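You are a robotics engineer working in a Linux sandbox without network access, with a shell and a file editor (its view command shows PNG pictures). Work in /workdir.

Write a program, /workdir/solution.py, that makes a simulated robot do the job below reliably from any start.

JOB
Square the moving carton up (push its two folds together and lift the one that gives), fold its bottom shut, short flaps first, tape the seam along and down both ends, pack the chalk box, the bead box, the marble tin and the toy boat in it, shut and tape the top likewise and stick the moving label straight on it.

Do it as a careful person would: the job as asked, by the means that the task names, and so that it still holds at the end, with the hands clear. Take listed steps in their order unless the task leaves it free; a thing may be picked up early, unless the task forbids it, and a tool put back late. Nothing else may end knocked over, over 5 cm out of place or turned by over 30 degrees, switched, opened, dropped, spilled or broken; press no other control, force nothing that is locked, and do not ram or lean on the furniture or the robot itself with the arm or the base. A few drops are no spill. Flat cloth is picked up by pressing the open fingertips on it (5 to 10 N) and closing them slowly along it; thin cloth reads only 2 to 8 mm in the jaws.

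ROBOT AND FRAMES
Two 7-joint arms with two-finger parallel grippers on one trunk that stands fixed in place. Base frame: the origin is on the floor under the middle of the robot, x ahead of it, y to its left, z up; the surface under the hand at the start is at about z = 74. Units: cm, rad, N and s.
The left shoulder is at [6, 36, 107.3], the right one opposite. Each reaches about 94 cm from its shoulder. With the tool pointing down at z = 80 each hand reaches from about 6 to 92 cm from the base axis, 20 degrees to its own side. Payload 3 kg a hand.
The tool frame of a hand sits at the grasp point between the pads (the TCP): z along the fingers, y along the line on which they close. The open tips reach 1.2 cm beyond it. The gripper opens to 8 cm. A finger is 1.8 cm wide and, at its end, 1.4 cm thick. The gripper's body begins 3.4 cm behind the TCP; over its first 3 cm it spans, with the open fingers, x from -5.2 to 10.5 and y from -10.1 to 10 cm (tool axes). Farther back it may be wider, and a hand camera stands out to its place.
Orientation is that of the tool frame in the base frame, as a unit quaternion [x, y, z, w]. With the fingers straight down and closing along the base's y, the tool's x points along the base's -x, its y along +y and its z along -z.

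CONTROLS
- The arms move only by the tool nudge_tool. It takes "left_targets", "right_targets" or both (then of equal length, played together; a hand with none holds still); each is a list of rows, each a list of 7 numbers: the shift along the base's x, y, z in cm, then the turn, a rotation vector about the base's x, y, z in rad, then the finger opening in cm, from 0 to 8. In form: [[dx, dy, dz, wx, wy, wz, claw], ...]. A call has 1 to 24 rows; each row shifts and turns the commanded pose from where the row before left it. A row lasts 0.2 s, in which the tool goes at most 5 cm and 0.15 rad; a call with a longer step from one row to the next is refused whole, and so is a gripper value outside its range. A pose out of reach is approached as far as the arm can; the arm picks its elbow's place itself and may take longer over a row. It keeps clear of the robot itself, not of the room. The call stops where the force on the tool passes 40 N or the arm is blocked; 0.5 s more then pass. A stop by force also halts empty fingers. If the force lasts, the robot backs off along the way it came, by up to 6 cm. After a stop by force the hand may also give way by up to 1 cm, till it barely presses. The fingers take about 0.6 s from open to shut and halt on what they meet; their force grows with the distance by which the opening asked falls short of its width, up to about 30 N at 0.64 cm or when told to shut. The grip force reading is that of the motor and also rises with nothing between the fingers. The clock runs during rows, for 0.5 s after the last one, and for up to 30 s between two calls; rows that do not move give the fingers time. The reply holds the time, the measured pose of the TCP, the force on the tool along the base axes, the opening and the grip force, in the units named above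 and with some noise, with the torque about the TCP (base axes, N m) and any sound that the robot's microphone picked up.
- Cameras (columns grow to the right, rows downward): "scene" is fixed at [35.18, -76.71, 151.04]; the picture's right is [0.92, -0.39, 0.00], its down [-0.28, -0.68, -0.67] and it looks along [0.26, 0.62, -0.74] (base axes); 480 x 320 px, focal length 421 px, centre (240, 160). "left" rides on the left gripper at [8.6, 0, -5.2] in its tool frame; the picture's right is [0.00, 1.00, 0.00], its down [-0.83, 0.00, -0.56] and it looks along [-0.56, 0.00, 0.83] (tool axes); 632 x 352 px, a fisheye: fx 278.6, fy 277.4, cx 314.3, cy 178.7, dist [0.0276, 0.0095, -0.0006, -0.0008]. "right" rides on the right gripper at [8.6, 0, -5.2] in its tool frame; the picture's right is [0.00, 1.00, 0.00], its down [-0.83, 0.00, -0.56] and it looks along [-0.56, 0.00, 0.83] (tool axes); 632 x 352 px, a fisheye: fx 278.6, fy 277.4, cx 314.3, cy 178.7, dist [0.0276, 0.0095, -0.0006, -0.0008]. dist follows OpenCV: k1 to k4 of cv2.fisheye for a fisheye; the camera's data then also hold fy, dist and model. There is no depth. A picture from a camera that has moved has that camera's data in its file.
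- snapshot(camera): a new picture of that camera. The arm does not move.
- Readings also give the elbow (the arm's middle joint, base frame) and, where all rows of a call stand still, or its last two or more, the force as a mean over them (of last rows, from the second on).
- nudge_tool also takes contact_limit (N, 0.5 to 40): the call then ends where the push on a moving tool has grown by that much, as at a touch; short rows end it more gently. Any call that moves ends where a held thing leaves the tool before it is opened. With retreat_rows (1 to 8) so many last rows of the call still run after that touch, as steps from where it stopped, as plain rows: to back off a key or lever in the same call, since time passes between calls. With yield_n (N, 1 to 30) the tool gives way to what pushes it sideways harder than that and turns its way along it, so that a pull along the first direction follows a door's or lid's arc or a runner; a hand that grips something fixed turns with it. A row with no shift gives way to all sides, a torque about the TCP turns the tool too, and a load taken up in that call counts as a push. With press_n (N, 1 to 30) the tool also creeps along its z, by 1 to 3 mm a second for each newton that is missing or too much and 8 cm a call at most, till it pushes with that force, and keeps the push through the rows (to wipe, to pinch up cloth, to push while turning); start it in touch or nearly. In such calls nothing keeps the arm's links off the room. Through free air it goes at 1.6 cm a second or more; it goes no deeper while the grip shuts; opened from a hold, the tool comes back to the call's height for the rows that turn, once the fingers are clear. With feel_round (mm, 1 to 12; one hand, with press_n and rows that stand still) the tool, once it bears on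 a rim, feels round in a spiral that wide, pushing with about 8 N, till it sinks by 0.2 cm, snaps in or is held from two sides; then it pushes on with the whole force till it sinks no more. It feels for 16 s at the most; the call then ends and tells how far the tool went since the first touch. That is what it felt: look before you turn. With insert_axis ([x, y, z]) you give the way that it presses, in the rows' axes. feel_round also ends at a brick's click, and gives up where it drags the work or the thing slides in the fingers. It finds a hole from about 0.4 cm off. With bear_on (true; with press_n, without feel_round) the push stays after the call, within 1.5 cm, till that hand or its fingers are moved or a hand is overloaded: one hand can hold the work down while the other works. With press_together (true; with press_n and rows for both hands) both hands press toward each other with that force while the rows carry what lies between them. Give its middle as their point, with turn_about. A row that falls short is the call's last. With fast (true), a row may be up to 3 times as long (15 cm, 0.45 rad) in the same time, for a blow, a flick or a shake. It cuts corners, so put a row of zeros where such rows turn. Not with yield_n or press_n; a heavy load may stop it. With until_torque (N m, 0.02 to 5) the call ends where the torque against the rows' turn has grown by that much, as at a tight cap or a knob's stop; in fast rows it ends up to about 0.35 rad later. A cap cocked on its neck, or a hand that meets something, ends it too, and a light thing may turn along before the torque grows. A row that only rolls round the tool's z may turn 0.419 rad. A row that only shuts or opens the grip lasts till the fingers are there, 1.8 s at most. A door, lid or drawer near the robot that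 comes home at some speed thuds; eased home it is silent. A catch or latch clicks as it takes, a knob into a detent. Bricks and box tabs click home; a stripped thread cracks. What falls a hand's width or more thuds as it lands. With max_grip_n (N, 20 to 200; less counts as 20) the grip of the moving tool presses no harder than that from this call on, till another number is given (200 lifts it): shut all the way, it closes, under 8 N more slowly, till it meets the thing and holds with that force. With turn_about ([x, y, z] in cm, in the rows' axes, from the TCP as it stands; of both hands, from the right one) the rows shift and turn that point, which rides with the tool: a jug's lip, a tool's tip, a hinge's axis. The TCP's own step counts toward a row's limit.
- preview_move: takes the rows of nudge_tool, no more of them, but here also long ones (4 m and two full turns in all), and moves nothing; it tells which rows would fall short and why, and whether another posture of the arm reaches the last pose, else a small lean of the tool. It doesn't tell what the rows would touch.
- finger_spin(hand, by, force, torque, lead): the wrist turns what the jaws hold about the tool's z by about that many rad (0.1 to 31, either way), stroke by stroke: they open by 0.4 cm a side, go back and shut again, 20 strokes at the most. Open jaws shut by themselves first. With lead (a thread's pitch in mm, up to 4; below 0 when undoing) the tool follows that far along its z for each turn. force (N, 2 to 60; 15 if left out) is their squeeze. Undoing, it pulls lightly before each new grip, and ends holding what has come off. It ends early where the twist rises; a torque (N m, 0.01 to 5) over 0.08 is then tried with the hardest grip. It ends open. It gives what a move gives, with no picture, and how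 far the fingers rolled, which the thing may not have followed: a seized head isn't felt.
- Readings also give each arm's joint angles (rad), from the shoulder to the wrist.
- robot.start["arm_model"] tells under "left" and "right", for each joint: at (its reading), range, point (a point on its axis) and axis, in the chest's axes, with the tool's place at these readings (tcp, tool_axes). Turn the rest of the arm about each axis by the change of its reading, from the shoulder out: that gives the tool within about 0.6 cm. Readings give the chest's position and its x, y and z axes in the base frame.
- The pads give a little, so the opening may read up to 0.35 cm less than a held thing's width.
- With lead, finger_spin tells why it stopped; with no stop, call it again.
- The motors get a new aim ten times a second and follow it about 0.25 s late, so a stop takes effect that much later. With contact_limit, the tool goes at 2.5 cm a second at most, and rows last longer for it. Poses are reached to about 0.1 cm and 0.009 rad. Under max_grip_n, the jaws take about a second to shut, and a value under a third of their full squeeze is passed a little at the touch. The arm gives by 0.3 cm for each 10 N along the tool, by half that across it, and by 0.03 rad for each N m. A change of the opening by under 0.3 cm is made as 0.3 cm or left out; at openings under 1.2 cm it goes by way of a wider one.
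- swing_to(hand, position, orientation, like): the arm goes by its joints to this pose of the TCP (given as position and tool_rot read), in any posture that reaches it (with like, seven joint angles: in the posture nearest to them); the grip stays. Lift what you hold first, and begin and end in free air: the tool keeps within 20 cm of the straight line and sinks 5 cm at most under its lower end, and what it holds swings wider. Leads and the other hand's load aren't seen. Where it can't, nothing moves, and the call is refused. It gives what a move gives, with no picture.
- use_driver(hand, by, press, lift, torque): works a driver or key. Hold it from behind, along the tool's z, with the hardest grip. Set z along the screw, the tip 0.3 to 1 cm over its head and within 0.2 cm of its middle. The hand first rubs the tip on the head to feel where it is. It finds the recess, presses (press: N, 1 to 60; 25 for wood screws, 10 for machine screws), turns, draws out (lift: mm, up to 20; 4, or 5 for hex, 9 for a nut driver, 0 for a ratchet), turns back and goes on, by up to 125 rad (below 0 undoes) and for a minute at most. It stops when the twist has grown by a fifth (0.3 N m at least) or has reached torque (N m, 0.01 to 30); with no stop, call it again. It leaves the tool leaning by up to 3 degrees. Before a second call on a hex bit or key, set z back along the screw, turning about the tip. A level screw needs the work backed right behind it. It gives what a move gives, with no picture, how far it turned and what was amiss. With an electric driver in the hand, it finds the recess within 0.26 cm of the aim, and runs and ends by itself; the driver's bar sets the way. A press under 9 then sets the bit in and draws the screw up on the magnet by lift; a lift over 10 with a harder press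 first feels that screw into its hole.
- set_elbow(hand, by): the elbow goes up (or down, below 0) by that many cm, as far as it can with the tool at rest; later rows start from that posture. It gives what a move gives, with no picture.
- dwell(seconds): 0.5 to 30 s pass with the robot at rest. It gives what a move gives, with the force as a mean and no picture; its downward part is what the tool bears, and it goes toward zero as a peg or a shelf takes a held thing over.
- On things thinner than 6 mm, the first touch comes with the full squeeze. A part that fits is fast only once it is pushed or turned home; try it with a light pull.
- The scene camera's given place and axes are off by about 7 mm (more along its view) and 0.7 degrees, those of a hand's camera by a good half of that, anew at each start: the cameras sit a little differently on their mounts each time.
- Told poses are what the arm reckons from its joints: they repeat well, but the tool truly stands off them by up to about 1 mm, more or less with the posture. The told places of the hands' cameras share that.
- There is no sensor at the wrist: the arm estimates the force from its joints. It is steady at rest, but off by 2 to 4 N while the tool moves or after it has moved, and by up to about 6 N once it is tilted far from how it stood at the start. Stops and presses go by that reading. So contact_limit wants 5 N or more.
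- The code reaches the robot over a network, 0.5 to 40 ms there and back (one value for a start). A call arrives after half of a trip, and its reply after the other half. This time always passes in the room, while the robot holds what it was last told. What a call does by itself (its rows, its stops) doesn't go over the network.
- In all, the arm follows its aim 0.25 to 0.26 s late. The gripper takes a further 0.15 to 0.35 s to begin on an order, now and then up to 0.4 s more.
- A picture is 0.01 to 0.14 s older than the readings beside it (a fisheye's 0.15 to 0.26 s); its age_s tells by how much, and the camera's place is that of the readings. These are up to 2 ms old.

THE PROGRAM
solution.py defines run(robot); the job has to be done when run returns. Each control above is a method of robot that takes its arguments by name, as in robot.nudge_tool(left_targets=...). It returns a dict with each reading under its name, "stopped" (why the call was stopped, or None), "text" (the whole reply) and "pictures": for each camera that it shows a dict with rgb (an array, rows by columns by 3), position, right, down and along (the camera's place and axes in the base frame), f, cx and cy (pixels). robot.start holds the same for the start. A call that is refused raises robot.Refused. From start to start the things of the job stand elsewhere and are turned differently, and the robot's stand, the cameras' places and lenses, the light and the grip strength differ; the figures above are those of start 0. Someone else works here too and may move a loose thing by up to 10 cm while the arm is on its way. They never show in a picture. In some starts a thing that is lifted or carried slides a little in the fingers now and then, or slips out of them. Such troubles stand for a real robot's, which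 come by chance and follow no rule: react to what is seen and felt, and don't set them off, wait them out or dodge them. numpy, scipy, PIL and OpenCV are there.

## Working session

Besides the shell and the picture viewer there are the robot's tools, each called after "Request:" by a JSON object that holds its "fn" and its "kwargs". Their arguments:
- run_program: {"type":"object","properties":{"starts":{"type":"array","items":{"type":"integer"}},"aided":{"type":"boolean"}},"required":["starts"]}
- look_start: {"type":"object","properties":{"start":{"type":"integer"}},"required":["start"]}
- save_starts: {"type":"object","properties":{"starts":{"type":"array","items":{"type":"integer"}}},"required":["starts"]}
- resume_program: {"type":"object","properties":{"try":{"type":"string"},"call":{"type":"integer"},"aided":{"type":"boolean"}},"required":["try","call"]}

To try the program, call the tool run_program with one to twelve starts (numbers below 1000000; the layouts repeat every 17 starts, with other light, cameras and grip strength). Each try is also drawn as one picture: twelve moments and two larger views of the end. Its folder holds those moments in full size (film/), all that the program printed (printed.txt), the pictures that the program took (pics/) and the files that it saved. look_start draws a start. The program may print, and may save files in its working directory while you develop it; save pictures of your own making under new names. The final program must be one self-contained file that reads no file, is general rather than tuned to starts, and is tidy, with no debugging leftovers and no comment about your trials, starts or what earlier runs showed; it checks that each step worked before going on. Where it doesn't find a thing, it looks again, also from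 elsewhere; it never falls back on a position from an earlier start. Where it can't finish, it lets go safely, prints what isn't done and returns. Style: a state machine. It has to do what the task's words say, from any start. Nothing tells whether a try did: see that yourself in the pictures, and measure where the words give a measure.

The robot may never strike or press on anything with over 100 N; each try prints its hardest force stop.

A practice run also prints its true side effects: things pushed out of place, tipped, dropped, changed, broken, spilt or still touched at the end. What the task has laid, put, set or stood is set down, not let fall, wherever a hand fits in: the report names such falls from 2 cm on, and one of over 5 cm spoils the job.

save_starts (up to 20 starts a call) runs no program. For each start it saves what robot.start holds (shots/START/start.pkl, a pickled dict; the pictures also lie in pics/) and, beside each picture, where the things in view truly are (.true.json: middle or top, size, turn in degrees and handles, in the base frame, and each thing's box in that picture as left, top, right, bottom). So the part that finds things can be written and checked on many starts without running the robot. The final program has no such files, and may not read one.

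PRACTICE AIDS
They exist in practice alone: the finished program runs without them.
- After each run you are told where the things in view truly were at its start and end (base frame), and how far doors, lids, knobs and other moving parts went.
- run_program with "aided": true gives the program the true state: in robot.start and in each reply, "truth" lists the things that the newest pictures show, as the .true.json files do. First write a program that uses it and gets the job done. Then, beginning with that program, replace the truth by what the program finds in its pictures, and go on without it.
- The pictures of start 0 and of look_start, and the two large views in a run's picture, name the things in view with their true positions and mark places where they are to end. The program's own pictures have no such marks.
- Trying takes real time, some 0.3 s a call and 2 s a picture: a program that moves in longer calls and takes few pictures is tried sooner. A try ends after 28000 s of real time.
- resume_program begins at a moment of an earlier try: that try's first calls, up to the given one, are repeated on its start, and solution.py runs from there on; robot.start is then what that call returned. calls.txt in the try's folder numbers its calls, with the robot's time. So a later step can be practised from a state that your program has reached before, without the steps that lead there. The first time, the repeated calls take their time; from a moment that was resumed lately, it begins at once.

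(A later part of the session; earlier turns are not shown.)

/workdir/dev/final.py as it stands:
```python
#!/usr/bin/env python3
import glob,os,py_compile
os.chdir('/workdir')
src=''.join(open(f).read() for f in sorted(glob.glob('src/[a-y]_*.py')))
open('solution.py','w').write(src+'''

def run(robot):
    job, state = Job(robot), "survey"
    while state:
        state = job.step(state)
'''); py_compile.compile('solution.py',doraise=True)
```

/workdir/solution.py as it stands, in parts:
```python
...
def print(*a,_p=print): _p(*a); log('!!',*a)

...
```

```bash
cd /workdir && python3 dev/final.py && python3 dev/names.py solution.py; awk 'length>120' solution.py | head; wc -l solution.py; diff tmp/solution_088.py solution.py
```

```text
undefined set()
no attr set()
unused {'run', 'row'}
1799 solution.py
1645a1646
>         away = (place() - SHOULDER * MIRROR[LEFT]) * (1, 1, 0)
1648,1649c1649,1652
<             return (way(0, 0, eyes.floor(way) + toy.grip + height), leaning(way.a, -toy.slot[4]),
<                     min(8, toy.size[1] + 2))
---
>             """For a toy that lies far off, the fingers slant outward, which adds to the reach."""
>             slant = np.clip(np.linalg.norm(away) - 73, 0, 12) * unit(away) @ way.b
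>             return (way(0, 0, eyes.floor(way) + toy.grip + height + 3 * abs(sin(slant))),
>                     turn(way.a, slant) @ leaning(way.a, -toy.slot[4]), min(8, toy.size[1] + 2))
1701c1704,1707
<         """Nips the end that stands out from the feeder, and peels the label off."""
---
>         """Nips the end that stands out from the feeder, and peels the label off.
> 
>         The lower finger bends that end up to the pads' slope while they close, so that it does not wedge between them.
>         """
1708c1714
<         near = [self.nipping(label, NIP - back, FEEDER + z, 46, 4) for back, z in ((7, 7), (4, 0.8), (0, 0.8))]
---
>         near = [self.nipping(label, a, FEEDER + z, 46, 4) for a, z in ((-10.9, 7), (-7.9, 0.8), (-3.2, 0.1))]
1714c1720,1723
<         arms.grip({RIGHT: 0}, hold=2)
---
>         for a, z, opening in ((-3.5, 0.2, 2.4), (-3.3, 1.3, 1.4), (-3.2, 1.6, 0)):
>             arms.move({RIGHT: [self.nipping(label, a, FEEDER + z, 46, opening)]}, hold=2)
>         if arms.opening(RIGHT) > 0.3:
>             raise Trouble("the label does not lie flat between the fingers")
```

```bash
cd /workdir && cp solution.py tmp/solution_095.py && python3 -c "
for s in [1045,1062,1038,1029,1030,1031,1032,1033,1034,1035,1036,1037]: print(s, s%17)"
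```

```text
1045 8
1062 8
1038 1
1029 9
1030 10
1031 11
1032 12
1033 13
1034 14
1035 15
1036 16
1037 0
```

Request:
{"fn": "run_program", "kwargs": {"starts": [1045,1062,1038,1029,1030,1031,1032,1033,1034,1035,1036,1037]}}

```text
start 1045: the program ran to its end; ended at 734 s after 574 calls; force stops 0; side effects: none; picture: runs/095_start1045/film.png
truly, at the start (base frame, cm): moving carton middle [71.0, -7.5, 74.2], turned -90.0 degrees; chalk box middle [83.8, 19.6, 76.4], turned 84.0 degrees; moving carton inside top [66.5, -7.5, 81.8], turned -90.0 degrees; bead box middle [76.2, 41.0, 76.8], turned 84.0 degrees; marble tin middle [76.1, 30.8, 76.8], turned -3.0 degrees; toy boat middle [84.9, 35.1, 77.0], turned 83.0 degrees; moving label middle [79.0, -59.8, 82.6], turned -90.0 degrees; moving carton back bottom flap middle [62.1, -22.5, 75.1], turned to 0.0 degrees (shut 90.0, open 0.0); moving carton back wall middle [71.0, -22.5, 75.1], turned to 178.0 degrees (shut 90.0, open 0.0); small yellow play board middle [74.6, 29.6, 74.5], turned -3.0 degrees; moving carton front bottom flap middle [62.1, -7.5, 74.2], turned to 0.0 degrees (shut 90.0, open 0.0); moving carton left bottom flap middle [62.5, -4.0, 74.8], turned to 0.0 degrees (shut 90.0, open 0.0); moving carton back top flap middle [79.9, -22.5, 75.1], turned to 0.0 degrees (shut 90.0, open 0.0); moving carton left wall middle [71.0, -4.0, 74.8], turned to 2.0 degrees (shut 90.0, open 0.0); red tape gun middle [71.9, -43.5, 78.0], turned 0.0 degrees; moving carton front top flap middle [79.9, -7.5, 74.2], turned to 0.0 degrees (shut 90.0, open 0.0)
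truly, at the end (base frame, cm): moving carton middle [68.7, -5.0, 79.2], turned -61.0 degrees; moving label middle [59.3, -11.0, 84.7], turned 29.0 degrees; moving carton left top flap middle [58.7, -2.5, 84.1], turned to 89.8 degrees (shut 90.0, open 0.0); moving carton right top flap middle [65.7, -15.5, 84.1], turned to 89.8 degrees (shut 90.0, open 0.0); moving carton back top flap middle [59.0, -11.2, 84.5], turned to 90.1 degrees (shut 90.0, open 0.0); moving carton front top flap middle [65.4, -6.8, 84.4], turned to 90.2 degrees (shut 90.0, open 0.0); moving carton right wall middle [67.6, -18.8, 79.4], turned to 87.5 degrees (shut 90.0, open 0.0); moving carton left wall middle [56.6, 0.7, 79.4], turned to 87.5 degrees (shut 90.0, open 0.0); moving carton back wall middle [55.6, -13.1, 79.5], turned to 92.5 degrees (shut 90.0, open 0.0); red tape gun middle [71.5, -43.3, 78.0], turned 0.0 degrees
truly, parts that move: moving carton back bottom flap turns from 90 (shut) to 0 (open) degrees: 0 at the start, -27.1 to 89 on the way, 89 at the end; moving carton back wall turns from 90 (shut) to 0 (open) degrees: 178 at the start, 76 to 178 on the way, 92.5 at the end; moving carton front bottom flap turns from 90 (shut) to 0 (open) degrees: 0 at the start, -28.3 to 89 on the way, 89 at the end; moving carton left bottom flap turns from 90 (shut) to 0 (open) degrees: 0 at the start, -1.4 to 96.4 on the way, 89.7 at the end; moving carton back top flap turns from 90 (shut) to 0 (open) degrees: 0 at the start, -127.1 to 90.3 on the way, 90.1 at the end; moving carton left wall turns from 90 (shut) to 0 (open) degrees: 2 at the start, 2 to 104 on the way, 87.5 at the end; moving carton front top flap turns from 90 (shut) to 0 (open) degrees: 0 at the start, -125.4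 to 90.3 on the way, 90.2 at the end; moving carton left top flap turns from 90 (shut) to 0 (open) degrees: 0 at the start, -125.2 to 101.8 on the way, 89.8 at the end

start 1062: the program ran to its end; ended at 717 s after 544 calls; force stops 0; side effects: none; picture: runs/095_start1062/film.png
truly, at the start (base frame, cm): moving carton middle [71.0, -7.5, 74.2], turned -90.0 degrees; chalk box middle [83.8, 19.6, 76.4], turned 84.0 degrees; moving carton inside top [66.5, -7.5, 81.8], turned -90.0 degrees; bead box middle [76.2, 41.0, 76.8], turned 84.0 degrees; marble tin middle [76.1, 30.8, 76.8], turned -3.0 degrees; toy boat middle [84.9, 35.1, 77.0], turned 83.0 degrees; moving label middle [79.0, -59.8, 82.6], turned -90.0 degrees; moving carton back bottom flap middle [62.1, -22.5, 75.1], turned to 0.0 degrees (shut 90.0, open 0.0); small yellow play board middle [74.6, 29.6, 74.5], turned -3.0 degrees; moving carton back wall middle [71.0, -22.5, 75.1], turned to 178.0 degrees (shut 90.0, open 0.0); red tape gun middle [71.9, -43.5, 78.0], turned 0.0 degrees; moving carton back top flap middle [79.9, -22.5, 75.1], turned to 0.0 degrees (shut 90.0, open 0.0); moving carton front bottom flap middle [62.1, -7.5, 74.2], turned to 0.0 degrees (shut 90.0, open 0.0); moving carton left bottom flap middle [62.5, -4.0, 74.8], turned to 0.0 degrees (shut 90.0, open 0.0); small brown play board middle [72.0, -52.0, 74.5], turned -90.0 degrees; moving carton left wall middle [71.0, -4.0, 74.8], turned to 2.0 degrees (shut 90.0, open 0.0)
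truly, at the end (base frame, cm): moving carton middle [68.7, -3.9, 79.2], turned -61.0 degrees; moving label middle [59.2, -9.7, 84.5], turned 29.0 degrees; moving carton right top flap middle [65.6, -14.5, 83.9], turned to 89.8 degrees (shut 90.0, open 0.0); moving carton left top flap middle [58.7, -1.4, 83.9], turned to 89.8 degrees (shut 90.0, open 0.0); moving carton back top flap middle [58.9, -10.1, 84.3], turned to 90.1 degrees (shut 90.0, open 0.0); moving carton front top flap middle [65.4, -5.8, 84.3], turned to 90.2 degrees (shut 90.0, open 0.0); moving carton left wall middle [56.7, 1.8, 79.2], turned to 87.4 degrees (shut 90.0, open 0.0); moving carton right wall middle [67.6, -17.7, 79.2], turned to 87.4 degrees (shut 90.0, open 0.0); moving carton back wall middle [55.6, -12.0, 79.2], turned to 92.6 degrees (shut 90.0, open 0.0); red tape gun middle [71.7, -43.2, 78.0], turned 0.0 degrees
truly, parts that move: moving carton back bottom flap turns from 90 (shut) to 0 (open) degrees: 0 at the start, -27.9 to 90.3 on the way, 90 at the end; moving carton back wall turns from 90 (shut) to 0 (open) degrees: 178 at the start, 82.8 to 178 on the way, 92.6 at the end; moving carton back top flap turns from 90 (shut) to 0 (open) degrees: 0 at the start, -126.4 to 90.3 on the way, 90.1 at the end; moving carton front bottom flap turns from 90 (shut) to 0 (open) degrees: 0 at the start, -27.5 to 90.3 on the way, 90 at the end; moving carton left bottom flap turns from 90 (shut) to 0 (open) degrees: 0 at the start, -0.8 to 96.6 on the way, 89.7 at the end; moving carton left wall turns from 90 (shut) to 0 (open) degrees: 2 at the start, 2 to 97.2 on the way, 87.4 at the end; moving carton front top flap turns from 90 (shut) to 0 (open) degrees: 0 at the start, -122.6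 to 90.3 on the way, 90.2 at the end; moving carton left top flap turns from 90 (shut) to 0 (open) degrees: 0 at the start, -121 to 92.2 on the way, 89.8 at the end

start 1038: the program ran to its end; ended at 710 s after 543 calls; force stops 0; side effects: none; picture: runs/095_start1038/film.png
truly, at the start (base frame, cm): moving carton middle [67.8, -7.0, 74.2], turned -84.0 degrees; chalk box middle [78.0, 14.8, 76.4], turned 77.0 degrees; moving carton inside top [63.4, -7.5, 81.8], turned -84.0 degrees; bead box middle [72.9, 36.9, 76.8], turned 77.0 degrees; marble tin middle [71.6, 26.8, 76.8], turned -10.0 degrees; toy boat middle [80.9, 30.1, 77.0], turned 76.0 degrees; moving label middle [80.7, -57.9, 82.6], turned -90.0 degrees; moving carton back bottom flap middle [60.5, -22.9, 75.1], turned to 0.0 degrees (shut 90.0, open 0.0); moving carton back wall middle [69.4, -22.0, 75.1], turned to 178.0 degrees (shut 90.0, open 0.0); moving carton front bottom flap middle [59.0, -8.0, 74.2], turned to 0.0 degrees (shut 90.0, open 0.0); small yellow play board middle [70.0, 25.8, 74.5], turned -10.0 degrees; moving carton left bottom flap middle [59.0, -4.4, 74.8], turned to 0.0 degrees (shut 90.0, open 0.0); moving carton left wall middle [67.5, -3.6, 74.8], turned to 2.0 degrees (shut 90.0, open 0.0); moving carton back top flap middle [78.2, -21.0, 75.1], turned to 0.0 degrees (shut 90.0, open 0.0); red tape gun middle [73.6, -41.6, 78.0], turned 0.0 degrees; moving carton front top flap middle [76.7, -6.1, 74.2], turned to 0.0 degrees (shut 90.0, open 0.0)
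truly, at the end (base frame, cm): moving carton middle [71.2, -6.8, 79.2], turned -62.0 degrees; moving label middle [61.6, -12.3, 84.5], turned 28.0 degrees; moving carton right top flap middle [67.8, -17.3, 83.9], turned to 89.8 degrees (shut 90.0, open 0.0); moving carton left top flap middle [61.2, -4.1, 83.9], turned to 89.8 degrees (shut 90.0, open 0.0); moving carton back top flap middle [61.3, -12.7, 84.3], turned to 90.1 degrees (shut 90.0, open 0.0); moving carton front top flap middle [67.8, -8.6, 84.3], turned to 90.2 degrees (shut 90.0, open 0.0); moving carton right wall middle [69.7, -20.6, 79.2], turned to 87.7 degrees (shut 90.0, open 0.0); moving carton left wall middle [59.3, -0.7, 79.2], turned to 87.7 degrees (shut 90.0, open 0.0); moving carton back wall middle [57.9, -14.5, 79.2], turned to 92.3 degrees (shut 90.0, open 0.0); red tape gun middle [73.4, -41.8, 78.0], turned 1.0 degrees; small yellow play board middle [70.1, 26.0, 74.5], turned -9.0 degrees; small brown play board middle [73.8, -50.1, 74.5], turned -90.0 degrees
truly, parts that move: moving carton back bottom flap turns from 90 (shut) to 0 (open) degrees: 0 at the start, -27.4 to 90.1 on the way, 90 at the end; moving carton back wall turns from 90 (shut) to 0 (open) degrees: 178 at the start, 75.5 to 178 on the way, 92.3 at the end; moving carton front bottom flap turns from 90 (shut) to 0 (open) degrees: 0 at the start, -28.4 to 90.1 on the way, 89.9 at the end; moving carton left bottom flap turns from 90 (shut) to 0 (open) degrees: 0 at the start, -1.1 to 96 on the way, 89.7 at the end; moving carton left wall turns from 90 (shut) to 0 (open) degrees: 2 at the start, 2 to 104.5 on the way, 87.7 at the end; moving carton back top flap turns from 90 (shut) to 0 (open) degrees: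 0 at the start, -125.3 to 90.3 on the way, 90.1 at the end; moving carton front top flap turns from 90 (shut) to 0 (open) degrees: 0 at the start, -122.9 to 90.3 on the way, 90.2 at the end; moving carton left top flap turns from 90 (shut) to 0 (open) degrees: 0 at the start, -121.8 to 98.3 on the way, 89.8 at the end

start 1029: the program ran to its end; ended at 715 s after 551 calls; force stops 0; side effects: none; picture: runs/095_start1029/film.png
truly, at the start (base frame, cm): moving carton middle [51.9, -3.7, 74.2], turned -13.0 degrees; chalk box middle [47.4, 18.8, 76.4], turned -3.0 degrees; moving carton inside top [50.9, -8.1, 81.8], turned -13.0 degrees; bead box middle [68.4, 27.4, 76.8], turned -3.0 degrees; marble tin middle [58.2, 27.1, 76.8], turned -90.0 degrees; toy boat middle [63.0, 18.4, 77.0], turned -4.0 degrees; moving label middle [67.0, -53.0, 82.6], turned -89.0 degrees; red tape gun middle [59.7, -36.7, 78.0], turned 1.0 degrees; moving carton back bottom flap middle [64.5, -15.8, 75.1], turned to 0.0 degrees (shut 90.0, open 0.0); small yellow play board middle [56.9, 28.5, 74.5], turned -90.0 degrees; moving carton left top flap middle [50.4, 5.3, 74.8], turned to 0.0 degrees (shut 90.0, open 0.0); moving carton front top flap middle [53.9, 4.9, 74.2], turned to 0.0 degrees (shut 90.0, open 0.0); moving carton front bottom flap middle [49.9, -12.4, 74.2], turned to 0.0 degrees (shut 90.0, open 0.0); moving carton left bottom flap middle [46.6, -11.2, 74.8], turned to 0.0 degrees (shut 90.0, open 0.0); moving carton back wall middle [66.5, -7.1, 75.1], turned to 178.0 degrees (shut 90.0, open 0.0); moving carton left wall middle [48.5, -2.9, 74.8], turned to 2.0 degrees (shut 90.0, open 0.0)
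truly, at the end (base frame, cm): moving carton middle [64.7, -7.5, 79.2], turned -62.0 degrees; moving label middle [55.2, -13.2, 84.5], turned 28.0 degrees; moving carton right top flap middle [61.4, -18.0, 83.9], turned to 89.7 degrees (shut 90.0, open 0.0); moving carton left top flap middle [54.7, -4.9, 83.9], turned to 89.7 degrees (shut 90.0, open 0.0); moving carton back top flap middle [54.8, -13.6, 84.3], turned to 89.9 degrees (shut 90.0, open 0.0); moving carton front top flap middle [61.3, -9.3, 84.3], turned to 89.9 degrees (shut 90.0, open 0.0); moving carton right wall middle [63.4, -21.3, 79.2], turned to 87.4 degrees (shut 90.0, open 0.0); moving carton left wall middle [52.8, -1.6, 79.2], turned to 87.4 degrees (shut 90.0, open 0.0); moving carton back wall middle [51.5, -15.4, 79.2], turned to 92.6 degrees (shut 90.0, open 0.0); red tape gun middle [59.1, -36.7, 78.0], turned 1.0 degrees; small brown play board middle [59.9, -45.3, 74.5], turned -89.0 degrees; label feeder middle [69.5, -53.0, 78.8], turned -89.0 degrees
truly, parts that move: moving carton back bottom flap turns from 90 (shut) to 0 (open) degrees: 0 at the start, -27.1 to 90 on the way, 90 at the end; moving carton left top flap turns from 90 (shut) to 0 (open) degrees: 0 at the start, -123.7 to 99.3 on the way, 89.7 at the end; moving carton front top flap turns from 90 (shut) to 0 (open) degrees: 0 at the start, -123.1 to 90 on the way, 89.9 at the end; moving carton front bottom flap turns from 90 (shut) to 0 (open) degrees: 0 at the start, -28.4 to 90 on the way, 90 at the end; moving carton left bottom flap turns from 90 (shut) to 0 (open) degrees: 0 at the start, -0.8 to 96.8 on the way, 89.7 at the end; moving carton back wall turns from 90 (shut) to 0 (open) degrees: 178 at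 the start, 76.1 to 178 on the way, 92.6 at the end; moving carton left wall turns from 90 (shut) to 0 (open) degrees: 2 at the start, 2 to 103.9 on the way, 87.4 at the end; moving carton back top flap turns from 90 (shut) to 0 (open) degrees: 0 at the start, -127.3 to 90 on the way, 89.9 at the end

start 1030: the program ran to its end; ended at 712 s after 552 calls; force stops 0; side effects: none; picture: runs/095_start1030/film.png
truly, at the start (base frame, cm): moving carton middle [66.1, 11.4, 74.2], turned -84.0 degrees; chalk box middle [54.6, 59.0, 76.4], turned -103.0 degrees; moving carton inside top [61.6, 10.9, 81.8], turned -84.0 degrees; bead box middle [59.3, 36.8, 76.8], turned -103.0 degrees; marble tin middle [60.8, 46.9, 76.8], turned 170.0 degrees; toy boat middle [51.5, 43.7, 77.0], turned -104.0 degrees; moving label middle [72.8, -40.4, 82.6], turned -86.0 degrees; moving carton back wall middle [67.7, -3.6, 75.1], turned to 178.0 degrees (shut 90.0, open 0.0); moving carton back bottom flap middle [58.8, -4.5, 75.1], turned to 0.0 degrees (shut 90.0, open 0.0); moving carton back top flap middle [76.5, -2.6, 75.1], turned to 0.0 degrees (shut 90.0, open 0.0); moving carton front bottom flap middle [57.2, 10.4, 74.2], turned to 0.0 degrees (shut 90.0, open 0.0); moving carton left wall middle [65.7, 14.8, 74.8], turned to 2.0 degrees (shut 90.0, open 0.0); moving carton left bottom flap middle [57.3, 14.0, 74.8], turned to 0.0 degrees (shut 90.0, open 0.0); moving carton front top flap middle [74.9, 12.3, 74.2], turned to 0.0 degrees (shut 90.0, open 0.0); moving carton left top flap middle [74.2, 15.7, 74.8], turned to 0.0 degrees (shut 90.0, open 0.0); red tape gun middle [64.5, -24.6, 78.0], turned 4.0 degrees
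truly, at the end (base frame, cm): moving carton middle [63.8, 3.8, 79.2], turned -51.0 degrees; moving label middle [55.4, -3.4, 84.5], turned 39.0 degrees; moving carton right top flap middle [62.5, -7.1, 83.9], turned to 89.9 degrees (shut 90.0, open 0.0); moving carton left top flap middle [53.5, 4.6, 83.9], turned to 89.9 degrees (shut 90.0, open 0.0); moving carton back top flap middle [55.2, -3.9, 84.3], turned to 90.1 degrees (shut 90.0, open 0.0); moving carton front top flap middle [60.8, 1.4, 84.3], turned to 90.2 degrees (shut 90.0, open 0.0); moving carton right wall middle [65.0, -9.9, 79.2], turned to 87.5 degrees (shut 90.0, open 0.0); moving carton left wall middle [51.0, 7.5, 79.2], turned to 87.5 degrees (shut 90.0, open 0.0); moving carton back wall middle [52.2, -6.3, 79.2], turned to 92.5 degrees (shut 90.0, open 0.0); red tape gun middle [64.4, -25.1, 78.0], turned 5.0 degrees; small brown play board middle [65.3, -33.1, 74.5], turned -86.0 degrees; label feeder middle [75.4, -40.2, 78.8], turned -86.0 degrees
truly, parts that move: moving carton back wall turns from 90 (shut) to 0 (open) degrees: 178 at the start, 76.3 to 178 on the way, 92.5 at the end; moving carton back bottom flap turns from 90 (shut) to 0 (open) degrees: 0 at the start, -25.3 to 90 on the way, 90 at the end; moving carton back top flap turns from 90 (shut) to 0 (open) degrees: 0 at the start, -126.8 to 90.3 on the way, 90.1 at the end; moving carton front bottom flap turns from 90 (shut) to 0 (open) degrees: 0 at the start, -25 to 90 on the way, 90 at the end; moving carton left wall turns from 90 (shut) to 0 (open) degrees: 2 at the start, 2 to 103.7 on the way, 87.5 at the end; moving carton left bottom flap turns from 90 (shut) to 0 (open) degrees: 0 at the start, 0 to 91.9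 on the way, 89.7 at the end; moving carton front top flap turns from 90 (shut) to 0 (open) degrees: 0 at the start, -125.2 to 90.3 on the way, 90.2 at the end; moving carton left top flap turns from 90 (shut) to 0 (open) degrees: 0 at the start, -123.9 to 100.6 on the way, 89.9 at the end

start 1031: the program ran to its end; ended at 757 s after 574 calls; force stops 0; side effects: none; picture: runs/095_start1031/film.png
truly, at the start (base frame, cm): moving carton middle [61.1, -1.1, 74.2], turned -90.0 degrees; chalk box middle [52.5, 17.3, 76.4], turned -3.0 degrees; moving carton inside top [56.6, -1.1, 81.8], turned -90.0 degrees; bead box middle [73.5, 26.0, 76.8], turned -3.0 degrees; marble tin middle [63.3, 25.6, 76.8], turned -90.0 degrees; toy boat middle [68.1, 17.0, 77.0], turned -4.0 degrees; moving label middle [68.7, -52.0, 82.6], turned -93.0 degrees; small yellow play board middle [62.0, 27.0, 74.5], turned -90.0 degrees; moving carton back bottom flap middle [52.1, -16.1, 75.1], turned to 0.0 degrees (shut 90.0, open 0.0); moving carton back wall middle [61.0, -16.1, 75.1], turned to 178.0 degrees (shut 90.0, open 0.0); red tape gun middle [62.3, -35.4, 78.0], turned -3.0 degrees; moving carton back top flap middle [69.9, -16.2, 75.1], turned to 0.0 degrees (shut 90.0, open 0.0); tennis ball middle [86.3, 40.1, 77.3], turned 72.0 degrees; moving carton front bottom flap middle [52.2, -1.1, 74.2], turned to 0.0 degrees (shut 90.0, open 0.0); small brown play board middle [62.1, -43.9, 74.5], turned -93.0 degrees; moving carton left bottom flap middle [52.6, 2.4, 74.8], turned to 0.0 degrees (shut 90.0, open 0.0)
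truly, at the end (base frame, cm): moving carton middle [64.5, -7.0, 79.2], turned -61.0 degrees; moving label middle [55.2, -13.0, 84.5], turned 29.0 degrees; moving carton left top flap middle [54.4, -4.6, 83.9], turned to 89.8 degrees (shut 90.0, open 0.0); moving carton right top flap middle [61.4, -17.6, 83.9], turned to 89.8 degrees (shut 90.0, open 0.0); moving carton front top flap middle [61.1, -8.9, 84.3], turned to 90.2 degrees (shut 90.0, open 0.0); moving carton back top flap middle [54.7, -13.3, 84.3], turned to 90.1 degrees (shut 90.0, open 0.0); moving carton left wall middle [52.4, -1.3, 79.2], turned to 87.4 degrees (shut 90.0, open 0.0); moving carton right wall middle [63.4, -20.8, 79.2], turned to 87.4 degrees (shut 90.0, open 0.0); moving carton back wall middle [51.4, -15.1, 79.2], turned to 92.6 degrees (shut 90.0, open 0.0); red tape gun middle [62.1, -35.5, 78.0], turned -2.0 degrees; small brown play board middle [62.1, -43.9, 74.5], turned -93.0 degrees; label feeder middle [71.3, -52.1, 78.8], turned -93.0 degrees
truly, parts that move: moving carton back bottom flap turns from 90 (shut) to 0 (open) degrees: 0 at the start, -27.9 to 90.3 on the way, 90 at the end; moving carton back wall turns from 90 (shut) to 0 (open) degrees: 178 at the start, 75.6 to 178 on the way, 92.6 at the end; moving carton back top flap turns from 90 (shut) to 0 (open) degrees: 0 at the start, -126.9 to 90.3 on the way, 90.1 at the end; moving carton front bottom flap turns from 90 (shut) to 0 (open) degrees: 0 at the start, -28.6 to 90.3 on the way, 90 at the end; moving carton left bottom flap turns from 90 (shut) to 0 (open) degrees: 0 at the start, -1.4 to 97.6 on the way, 89.7 at the end; moving carton left wall turns from 90 (shut) to 0 (open) degrees: 2 at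 the start, 2 to 104.4 on the way, 87.4 at the end; moving carton front top flap turns from 90 (shut) to 0 (open) degrees: 0 at the start, -123.9 to 90.3 on the way, 90.2 at the end; moving carton left top flap turns from 90 (shut) to 0 (open) degrees: 0 at the start, -123.4 to 92.5 on the way, 89.8 at the end
In take_toy: what was held has slipped out

start 1032: the program ran to its end; ended at 723 s after 569 calls; force stops 0; side effects: chalk box was dropped, not set down; chalk box was let fall 16 cm into its place; picture: runs/095_start1032/film.png
truly, at the start (base frame, cm): moving carton middle [56.5, 1.3, 74.2], turned -95.0 degrees; chalk box middle [52.5, 22.3, 76.4], turned -3.0 degrees; moving carton inside top [52.0, 1.7, 81.8], turned -95.0 degrees; bead box middle [73.5, 31.0, 76.8], turned -3.0 degrees; marble tin middle [63.3, 30.6, 76.8], turned -90.0 degrees; toy boat middle [68.1, 22.0, 77.0], turned -4.0 degrees; moving label middle [70.0, -49.1, 82.6], turned -88.0 degrees; red tape gun middle [62.3, -32.9, 78.0], turned 2.0 degrees; moving carton back wall middle [55.1, -13.7, 75.1], turned to 178.0 degrees (shut 90.0, open 0.0); moving carton back top flap middle [64.0, -14.5, 75.1], turned to 0.0 degrees (shut 90.0, open 0.0); moving carton back bottom flap middle [46.3, -12.9, 75.1], turned to 0.0 degrees (shut 90.0, open 0.0); small brown play board middle [62.7, -41.5, 74.5], turned -88.0 degrees; small yellow play board middle [62.0, 32.0, 74.5], turned -90.0 degrees; moving carton left bottom flap middle [48.3, 5.5, 74.8], turned to 0.0 degrees (shut 90.0, open 0.0); moving carton front top flap middle [65.3, 0.5, 74.2], turned to 0.0 degrees (shut 90.0, open 0.0); label feeder middle [72.6, -49.0, 78.8], turned -88.0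 degrees
truly, at the end (base frame, cm): moving carton middle [64.5, -3.6, 79.2], turned -58.0 degrees; moving label middle [55.4, -10.0, 84.5], turned 33.0 degrees; moving carton left top flap middle [54.4, -1.6, 83.9], turned to 89.9 degrees (shut 90.0, open 0.0); moving carton right top flap middle [62.0, -14.3, 83.9], turned to 89.9 degrees (shut 90.0, open 0.0); moving carton front top flap middle [61.3, -5.6, 84.3], turned to 90.2 degrees (shut 90.0, open 0.0); moving carton back top flap middle [55.1, -10.3, 84.3], turned to 90.1 degrees (shut 90.0, open 0.0); moving carton left wall middle [52.2, 1.5, 79.2], turned to 87.4 degrees (shut 90.0, open 0.0); moving carton right wall middle [64.1, -17.4, 79.2], turned to 87.4 degrees (shut 90.0, open 0.0); moving carton back wall middle [51.9, -12.3, 79.2], turned to 92.6 degrees (shut 90.0, open 0.0); red tape gun middle [62.3, -32.9, 78.0], turned 2.0 degrees; small brown play board middle [62.7, -41.5, 74.5], turned -88.0 degrees; moving carton leaflet middle [93.3, 0.6, 87.3], turned -94.0 degrees; label feeder middle [72.6, -49.0, 78.8], turned -88.0 degrees
truly, parts that move: moving carton back wall turns from 90 (shut) to 0 (open) degrees: 178 at the start, 76.8 to 178 on the way, 92.6 at the end; moving carton back top flap turns from 90 (shut) to 0 (open) degrees: 0 at the start, -126.8 to 90.3 on the way, 90.1 at the end; moving carton back bottom flap turns from 90 (shut) to 0 (open) degrees: 0 at the start, -28.1 to 90.3 on the way, 90 at the end; moving carton left bottom flap turns from 90 (shut) to 0 (open) degrees: 0 at the start, -1.4 to 96.8 on the way, 89.7 at the end; moving carton front top flap turns from 90 (shut) to 0 (open) degrees: 0 at the start, -124.5 to 90.3 on the way, 90.2 at the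 end; moving carton left wall turns from 90 (shut) to 0 (open) degrees: 2 at the start, 2 to 103.2 on the way, 87.4 at the end; moving carton front bottom flap turns from 90 (shut) to 0 (open) degrees: 0 at the start, -27.9 to 90.3 on the way, 90 at the end; moving carton left top flap turns from 90 (shut) to 0 (open) degrees: 0 at the start, -123.5 to 92.2 on the way, 89.9 at the end
In pack_toy: what was held has slipped out
In take_toy: what was held has slipped out

start 1033: the program ran to its end; ended at 736 s after 555 calls; force stops 0; side effects: none; picture: runs/095_start1033/film.png
truly, at the start (base frame, cm): moving carton middle [62.3, 4.7, 74.2], turned -114.0 degrees; chalk box middle [50.0, 27.3, 76.4], turned -3.0 degrees; moving carton inside top [58.3, 6.6, 81.8], turned -114.0 degrees; bead box middle [71.0, 35.9, 76.8], turned -3.0 degrees; marble tin middle [60.8, 35.6, 76.8], turned -90.0 degrees; toy boat middle [65.6, 26.9, 77.0], turned -4.0 degrees; moving label middle [72.4, -49.0, 82.6], turned -82.0 degrees; moving carton back bottom flap middle [48.1, -5.3, 75.1], turned to 0.0 degrees (shut 90.0, open 0.0); moving carton back wall middle [56.2, -9.0, 75.1], turned to 178.0 degrees (shut 90.0, open 0.0); moving carton back top flap middle [64.3, -12.6, 75.1], turned to 0.0 degrees (shut 90.0, open 0.0); moving carton front bottom flap middle [54.2, 8.4, 74.2], turned to 0.0 degrees (shut 90.0, open 0.0); moving carton left bottom flap middle [56.0, 11.4, 74.8], turned to 0.0 degrees (shut 90.0, open 0.0); moving carton left wall middle [63.8, 7.9, 74.8], turned to 2.0 degrees (shut 90.0, open 0.0); moving carton front top flap middle [70.4, 1.1, 74.2], turned to 0.0 degrees (shut 90.0, open 0.0); moving carton left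 top flap middle [71.5, 4.5, 74.8], turned to 0.0 degrees (shut 90.0, open 0.0); small yellow play board middle [59.5, 37.0, 74.5], turned -90.0 degrees
truly, at the end (base frame, cm): moving carton middle [64.3, 0.2, 79.2], turned -56.0 degrees; moving label middle [55.7, -6.6, 84.5], turned 34.0 degrees; moving carton left top flap middle [54.1, 1.8, 83.9], turned to 89.7 degrees (shut 90.0, open 0.0); moving carton right top flap middle [62.2, -10.5, 83.9], turned to 89.7 degrees (shut 90.0, open 0.0); moving carton front top flap middle [61.2, -1.9, 84.3], turned to 90.0 degrees (shut 90.0, open 0.0); moving carton back top flap middle [55.2, -6.8, 84.3], turned to 90.0 degrees (shut 90.0, open 0.0); moving carton left wall middle [51.8, 4.8, 79.2], turned to 87.4 degrees (shut 90.0, open 0.0); moving carton right wall middle [64.5, -13.6, 79.2], turned to 87.4 degrees (shut 90.0, open 0.0); moving carton back wall middle [52.0, -9.0, 79.2], turned to 92.6 degrees (shut 90.0, open 0.0); red tape gun middle [62.8, -33.7, 78.0], turned 7.0 degrees; small brown play board middle [64.4, -42.2, 74.5], turned -82.0 degrees
truly, parts that move: moving carton back bottom flap turns from 90 (shut) to 0 (open) degrees: 0 at the start, -28 to 90.3 on the way, 90 at the end; moving carton back wall turns from 90 (shut) to 0 (open) degrees: 178 at the start, 78 to 178 on the way, 92.6 at the end; moving carton back top flap turns from 90 (shut) to 0 (open) degrees: 0 at the start, -127 to 90.1 on the way, 90 at the end; moving carton front bottom flap turns from 90 (shut) to 0 (open) degrees: 0 at the start, -27.6 to 90.3 on the way, 90 at the end; moving carton left bottom flap turns from 90 (shut) to 0 (open) degrees: 0 at the start, -1.1 to 96.7 on the way, 89.7 at the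 end; moving carton left wall turns from 90 (shut) to 0 (open) degrees: 2 at the start, 2 to 102 on the way, 87.4 at the end; moving carton front top flap turns from 90 (shut) to 0 (open) degrees: 0 at the start, -124.2 to 90.1 on the way, 90 at the end; moving carton left top flap turns from 90 (shut) to 0 (open) degrees: 0 at the start, -123.6 to 101.8 on the way, 89.7 at the end

start 1034: the program ran to its end; ended at 720 s after 547 calls; force stops 0; side effects: none; picture: runs/095_start1034/film.png
truly, at the start (base frame, cm): moving carton middle [60.6, -2.2, 74.2], turned -93.0 degrees; chalk box middle [52.5, 17.3, 76.4], turned -3.0 degrees; moving carton inside top [56.1, -2.0, 81.8], turned -93.0 degrees; bead box middle [73.5, 26.0, 76.8], turned -3.0 degrees; marble tin middle [63.3, 25.6, 76.8], turned -90.0 degrees; toy boat middle [68.1, 17.0, 77.0], turned -4.0 degrees; moving label middle [70.8, -53.3, 82.6], turned -94.0 degrees; red tape gun middle [64.9, -36.5, 78.0], turned -4.0 degrees; moving carton back top flap middle [68.6, -17.7, 75.1], turned to 0.0 degrees (shut 90.0, open 0.0); moving carton back wall middle [59.7, -17.2, 75.1], turned to 178.0 degrees (shut 90.0, open 0.0); moving carton back bottom flap middle [50.8, -16.7, 75.1], turned to 0.0 degrees (shut 90.0, open 0.0); small yellow play board middle [62.0, 27.0, 74.5], turned -90.0 degrees; small brown play board middle [64.4, -45.0, 74.5], turned -94.0 degrees; moving carton left bottom flap middle [52.3, 1.8, 74.8], turned to 0.0 degrees (shut 90.0, open 0.0); label feeder middle [73.4, -53.5, 78.8], turned -94.0 degrees; moving carton left wall middle [60.8, 1.3, 74.8], turned to 2.0 degrees (shut 90.0, open 0.0)
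truly, at the end (base frame, cm): moving carton middle [64.7, -6.6, 79.2], turned -60.0 degrees; moving label middle [55.4, -12.6, 84.5], turned 30.0 degrees; moving carton left top flap middle [54.7, -4.3, 83.9], turned to 89.9 degrees (shut 90.0, open 0.0); moving carton right top flap middle [61.8, -17.2, 83.9], turned to 89.9 degrees (shut 90.0, open 0.0); moving carton front top flap middle [61.4, -8.6, 84.3], turned to 90.2 degrees (shut 90.0, open 0.0); moving carton back top flap middle [55.1, -13.0, 84.3], turned to 90.1 degrees (shut 90.0, open 0.0); moving carton left wall middle [52.6, -1.1, 79.2], turned to 87.4 degrees (shut 90.0, open 0.0); moving carton right wall middle [63.8, -20.5, 79.2], turned to 87.4 degrees (shut 90.0, open 0.0); moving carton back wall middle [51.8, -14.9, 79.2], turned to 92.6 degrees (shut 90.0, open 0.0); red tape gun middle [64.4, -36.3, 78.0], turned -4.0 degrees; small brown play board middle [64.4, -45.0, 74.5], turned -94.0 degrees; label feeder middle [73.4, -53.5, 78.8], turned -94.0 degrees; moving carton leaflet middle [94.4, 0.8, 87.3], turned -80.0 degrees
truly, parts that move: moving carton back top flap turns from 90 (shut) to 0 (open) degrees: 0 at the start, -126.9 to 90.3 on the way, 90.1 at the end; moving carton back wall turns from 90 (shut) to 0 (open) degrees: 178 at the start, 74.5 to 178 on the way, 92.6 at the end; moving carton back bottom flap turns from 90 (shut) to 0 (open) degrees: 0 at the start, -27.9 to 90 on the way, 90 at the end; moving carton left bottom flap turns from 90 (shut) to 0 (open) degrees: 0 at the start, -1.4 to 97.3 on the way, 89.7 at the end; moving carton left wall turns from 90 (shut) to 0 (open) degrees: 2 at the start, 2 to 105.5 on the way, 87.4 at the end; moving carton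 front top flap turns from 90 (shut) to 0 (open) degrees: 0 at the start, -124 to 90.3 on the way, 90.2 at the end; moving carton left top flap turns from 90 (shut) to 0 (open) degrees: 0 at the start, -123.1 to 92.9 on the way, 89.9 at the end; moving carton front bottom flap turns from 90 (shut) to 0 (open) degrees: 0 at the start, -27.9 to 90 on the way, 90 at the end

start 1035: the program ran to its end; ended at 742 s after 565 calls; force stops 0; side effects: none; picture: runs/095_start1035/film.png
truly, at the start (base frame, cm): moving carton middle [61.0, 2.5, 74.2], turned -90.0 degrees; chalk box middle [51.3, 43.5, 76.4], turned -89.0 degrees; moving carton inside top [56.5, 2.5, 81.8], turned -90.0 degrees; bead box middle [61.5, 23.2, 76.8], turned -89.0 degrees; marble tin middle [60.4, 33.3, 76.8], turned -176.0 degrees; toy boat middle [52.2, 27.9, 77.0], turned -90.0 degrees; moving label middle [71.2, -46.3, 82.6], turned -86.0 degrees; red tape gun middle [62.8, -30.6, 78.0], turned 4.0 degrees; moving carton back wall middle [61.0, -12.5, 75.1], turned to 178.0 degrees (shut 90.0, open 0.0); moving carton back top flap middle [69.9, -12.5, 75.1], turned to 0.0 degrees (shut 90.0, open 0.0); moving carton back bottom flap middle [52.1, -12.5, 75.1], turned to 0.0 degrees (shut 90.0, open 0.0); small yellow play board middle [61.7, 34.7, 74.5], turned -176.0 degrees; small brown play board middle [63.6, -39.1, 74.5], turned -86.0 degrees; moving carton front top flap middle [69.9, 2.5, 74.2], turned to 0.0 degrees (shut 90.0, open 0.0); moving carton front bottom flap middle [52.1, 2.5, 74.2], turned to 0.0 degrees (shut 90.0, open 0.0); moving carton left wall middle [61.0, 6.0, 74.8], turned to 2.0 degrees (shut 90.0, open 0.0)
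truly, at the end (base frame, cm): moving carton middle [64.3, -2.1, 79.2], turned -57.0 degrees; moving label middle [55.5, -8.8, 84.5], turned 33.0 degrees; moving carton left top flap middle [54.2, -0.3, 83.9], turned to 89.9 degrees (shut 90.0, open 0.0); moving carton right top flap middle [62.0, -12.8, 83.9], turned to 89.9 degrees (shut 90.0, open 0.0); moving carton front top flap middle [61.2, -4.2, 84.3], turned to 90.2 degrees (shut 90.0, open 0.0); moving carton back top flap middle [55.0, -8.9, 84.3], turned to 89.9 degrees (shut 90.0, open 0.0); moving carton left wall middle [51.9, 2.8, 79.2], turned to 87.5 degrees (shut 90.0, open 0.0); moving carton right wall middle [64.2, -15.9, 79.2], turned to 87.5 degrees (shut 90.0, open 0.0); moving carton back wall middle [51.9, -11.0, 79.2], turned to 92.5 degrees (shut 90.0, open 0.0); red tape gun middle [62.5, -30.4, 78.0], turned 4.0 degrees; small brown play board middle [63.6, -39.1, 74.5], turned -86.0 degrees; label feeder middle [73.8, -46.1, 78.8], turned -86.0 degrees; moving carton leaflet middle [94.4, 2.2, 87.3], turned -81.0 degrees
truly, parts that move: moving carton back wall turns from 90 (shut) to 0 (open) degrees: 178 at the start, 76 to 178 on the way, 92.5 at the end; moving carton back top flap turns from 90 (shut) to 0 (open) degrees: 0 at the start, -125.6 to 90.1 on the way, 89.9 at the end; moving carton back bottom flap turns from 90 (shut) to 0 (open) degrees: 0 at the start, -28.2 to 90.3 on the way, 90 at the end; moving carton front top flap turns from 90 (shut) to 0 (open) degrees: 0 at the start, -122.2 to 90.3 on the way, 90.2 at the end; moving carton front bottom flap turns from 90 (shut) to 0 (open) degrees: 0 at the start, -27.5 to 90.3 on the way, 90 at the end; moving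 carton left wall turns from 90 (shut) to 0 (open) degrees: 2 at the start, 2 to 104 on the way, 87.5 at the end; moving carton left top flap turns from 90 (shut) to 0 (open) degrees: 0 at the start, -122.8 to 99.6 on the way, 89.9 at the end; moving carton left bottom flap turns from 90 (shut) to 0 (open) degrees: 0 at the start, -1.4 to 96.5 on the way, 89.7 at the end
In take_gun: what was held has slipped out

start 1036: the program ran to its end; ended at 724 s after 564 calls; force stops 0; side effects: none; picture: runs/095_start1036/film.png
truly, at the start (base frame, cm): moving carton middle [56.6, 13.8, 74.2], turned -81.0 degrees; chalk box middle [52.4, 35.1, 76.4], turned -3.0 degrees; moving carton inside top [52.1, 13.1, 81.8], turned -81.0 degrees; bead box middle [73.3, 44.0, 76.8], turned -3.0 degrees; marble tin middle [63.1, 43.5, 76.8], turned -90.0 degrees; toy boat middle [68.0, 35.0, 77.0], turned -4.0 degrees; moving label middle [69.0, -36.6, 82.6], turned -90.0 degrees; moving carton back bottom flap middle [50.1, -2.4, 75.1], turned to 0.0 degrees (shut 90.0, open 0.0); moving carton back wall middle [58.9, -1.0, 75.1], turned to 178.0 degrees (shut 90.0, open 0.0); small yellow play board middle [61.8, 44.9, 74.5], turned -90.0 degrees; moving carton front bottom flap middle [47.8, 12.5, 74.2], turned to 0.0 degrees (shut 90.0, open 0.0); moving carton left bottom flap middle [47.6, 16.0, 74.8], turned to 0.0 degrees (shut 90.0, open 0.0); red tape gun middle [61.8, -20.3, 78.0], turned 0.0 degrees; moving carton left wall middle [56.0, 17.3, 74.8], turned to 2.0 degrees (shut 90.0, open 0.0); moving carton back top flap middle [67.6, 0.4, 75.1], turned to 0.0 degrees (shut 90.0, open 0.0); moving carton front top flap middle [65.3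, 15.2, 74.2], turned to 0.0 degrees (shut 90.0, open 0.0)
truly, at the end (base frame, cm): moving carton middle [64.2, 8.6, 79.2], turned -49.0 degrees; moving label middle [56.0, 1.0, 84.5], turned 41.0 degrees; moving carton right top flap middle [63.3, -2.4, 83.9], turned to 89.7 degrees (shut 90.0, open 0.0); moving carton left top flap middle [53.9, 9.0, 83.9], turned to 89.7 degrees (shut 90.0, open 0.0); moving carton back top flap middle [55.9, 0.6, 84.3], turned to 89.9 degrees (shut 90.0, open 0.0); moving carton front top flap middle [61.4, 6.1, 84.3], turned to 90.0 degrees (shut 90.0, open 0.0); moving carton left wall middle [51.3, 11.8, 79.2], turned to 87.6 degrees (shut 90.0, open 0.0); moving carton right wall middle [65.9, -5.2, 79.2], turned to 87.6 degrees (shut 90.0, open 0.0); moving carton back wall middle [53.0, -1.9, 79.2], turned to 92.4 degrees (shut 90.0, open 0.0); red tape gun middle [61.7, -19.8, 78.0], turned -1.0 degrees; small brown play board middle [62.0, -28.8, 74.5], turned -90.0 degrees; label feeder middle [71.5, -36.7, 78.8], turned -90.0 degrees
truly, parts that move: moving carton back bottom flap turns from 90 (shut) to 0 (open) degrees: 0 at the start, -28.8 to 90 on the way, 90 at the end; moving carton back wall turns from 90 (shut) to 0 (open) degrees: 178 at the start, 78.3 to 178 on the way, 92.4 at the end; moving carton front bottom flap turns from 90 (shut) to 0 (open) degrees: 0 at the start, -26.7 to 90 on the way, 90 at the end; moving carton left bottom flap turns from 90 (shut) to 0 (open) degrees: 0 at the start, -1.5 to 96.7 on the way, 89.7 at the end; moving carton left wall turns from 90 (shut) to 0 (open) degrees: 2 at the start, 2 to 101.7 on the way, 87.6 at the end; moving carton back top flap turns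 from 90 (shut) to 0 (open) degrees: 0 at the start, -128.3 to 90.1 on the way, 89.9 at the end; moving carton front top flap turns from 90 (shut) to 0 (open) degrees: 0 at the start, -123.1 to 90.1 on the way, 90 at the end; moving carton left top flap turns from 90 (shut) to 0 (open) degrees: 0 at the start, -123.6 to 93.3 on the way, 89.7 at the end

start 1037: the program ran to its end; ended at 521 s after 416 calls; force stops 5, the hardest at 62 N; side effects: none; picture: runs/095_start1037/film.png
truly, at the start (base frame, cm): moving carton middle [61.4, -2.2, 74.2], turned -95.0 degrees; chalk box middle [51.8, 17.0, 76.4], turned -4.0 degrees; moving carton inside top [56.9, -1.8, 81.8], turned -95.0 degrees; bead box middle [72.9, 25.5, 76.8], turned -4.0 degrees; marble tin middle [62.6, 25.2, 76.8], turned -91.0 degrees; toy boat middle [67.3, 16.5, 77.0], turned -5.0 degrees; moving label middle [68.9, -52.4, 82.6], turned -91.0 degrees; small yellow play board middle [61.4, 26.6, 74.5], turned -91.0 degrees; moving carton back bottom flap middle [51.1, -16.3, 75.1], turned to 0.0 degrees (shut 90.0, open 0.0); moving carton back wall middle [60.0, -17.2, 75.1], turned to 178.0 degrees (shut 90.0, open 0.0); moving carton right bottom flap middle [51.2, -19.9, 74.4], turned to -0.0 degrees (shut 90.0, open 0.0); moving carton right wall middle [59.6, -20.7, 74.4], turned to 2.0 degrees (shut 90.0, open 0.0); moving carton back top flap middle [68.8, -18.0, 75.1], turned to 0.0 degrees (shut 90.0, open 0.0); red tape gun middle [62.2, -35.9, 78.0], turned -1.0 degrees; moving carton front bottom flap middle [52.5, -1.4, 74.2], turned to 0.0 degrees (shut 90.0, open 0.0); moving carton left bottom flap middle [53.3, 2.1, 74.8], turned to 0.0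 degrees (shut 90.0, open 0.0)
truly, at the end (base frame, cm): moving carton middle [65.7, -8.4, 79.2], turned -66.0 degrees; chalk box middle [59.8, -11.9, 75.6], turned 25.0 degrees; moving carton inside top [58.7, -11.6, 74.8], turned -66.0 degrees; bead box middle [55.3, -5.7, 76.4], turned 22.0 degrees; marble tin middle [58.3, 4.8, 75.7], turned -168.0 degrees; toy boat middle [67.3, 18.7, 77.0], turned -6.0 degrees; moving label middle [68.9, -52.4, 82.6], turned -91.0 degrees; moving carton back top flap middle [48.8, -16.7, 85.9], turned to -64.8 degrees (shut 90.0, open 0.0); moving carton front top flap middle [68.8, -7.0, 86.0], turned to -63.0 degrees (shut 90.0, open 0.0); moving carton left top flap middle [52.7, 1.3, 85.8], turned to -61.3 degrees (shut 90.0, open 0.0); moving carton right top flap middle [64.9, -25.1, 85.7], turned to -61.6 degrees (shut 90.0, open 0.0); moving carton back wall middle [51.9, -15.3, 79.2], turned to 92.4 degrees (shut 90.0, open 0.0); moving carton left wall middle [54.2, -1.7, 79.2], turned to 87.6 degrees (shut 90.0, open 0.0); moving carton right wall middle [63.4, -22.1, 79.2], turned to 87.6 degrees (shut 90.0, open 0.0); red tape gun middle [62.0, -35.8, 78.0], turned -1.0 degrees; moving carton back bottom flap middle [55.4, -13.7, 74.2], turned to 90.0 degrees (shut 90.0, open 0.0)
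truly, parts that move: moving carton back bottom flap turns from 90 (shut) to 0 (open) degrees: 0 at the start, -27.6 to 90.3 on the way, 90 at the end; moving carton back wall turns from 90 (shut) to 0 (open) degrees: 178 at the start, 88.5 to 178 on the way, 92.4 at the end; moving carton right bottom flap turns from 90 (shut) to 0 (open) degrees: -0 at the start, -1.5 to 96.6 on the way, 89.7 at the end; moving carton right wall turns from 90 (shut) to 0 (open) degrees: 2 at the start, 2 to 91.5 on the way, 87.6 at the end; moving carton back top flap turns from 90 (shut) to 0 (open) degrees: 0 at the start, -127.6 to 3.5 on the way, -64.8 at the end; moving carton front bottom flap turns from 90 (shut) to 0 (open) degrees: 0 at the start, -28.2 to 90.3 on the way, 90 at the end; moving carton left bottom flap turns from 90 (shut) to 0 (open) degrees: 0 at the start, -1.4 to 97.3 on the way, 89.7 at the end; moving carton left wall turns from 90 (shut) to 0 (open) degrees: 2 at the start, 2 to 91.5 on the way, 87.6 at the end
In pack_toy: what was held has slipped out
In take_toy: a move ended early (stopped in row 4 (left hand): the force on the tool passed its limit at 55 N (the readings are from after the stop); the commanded pose is now the measured one)
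In take_toy: a move ended early (stopped in row 4 (left hand): the force on the tool passed its limit at 49 N (the readings are from after the stop); the commanded pose is now the measured one)
In take_toy: a move ended early (stopped in row 4 (left hand): the force on the tool passed its limit at 44 N (the readings are from after the stop); the commanded pose is now the measured one)
In take_toy: a move ended early (stopped in row 4 (left hand): the force on the tool passed its limit at 58 N (the readings are from after the stop); the commanded pose is now the measured one)
In take_toy: a move ended early (stopped in row 4 (left hand): the force on the tool passed its limit at 62 N (the readings are from after the stop); the commanded pose is now the measured one)
Not done: packing the marble tin, packing the toy boat, shutting and taping the top, sticking the label on
```

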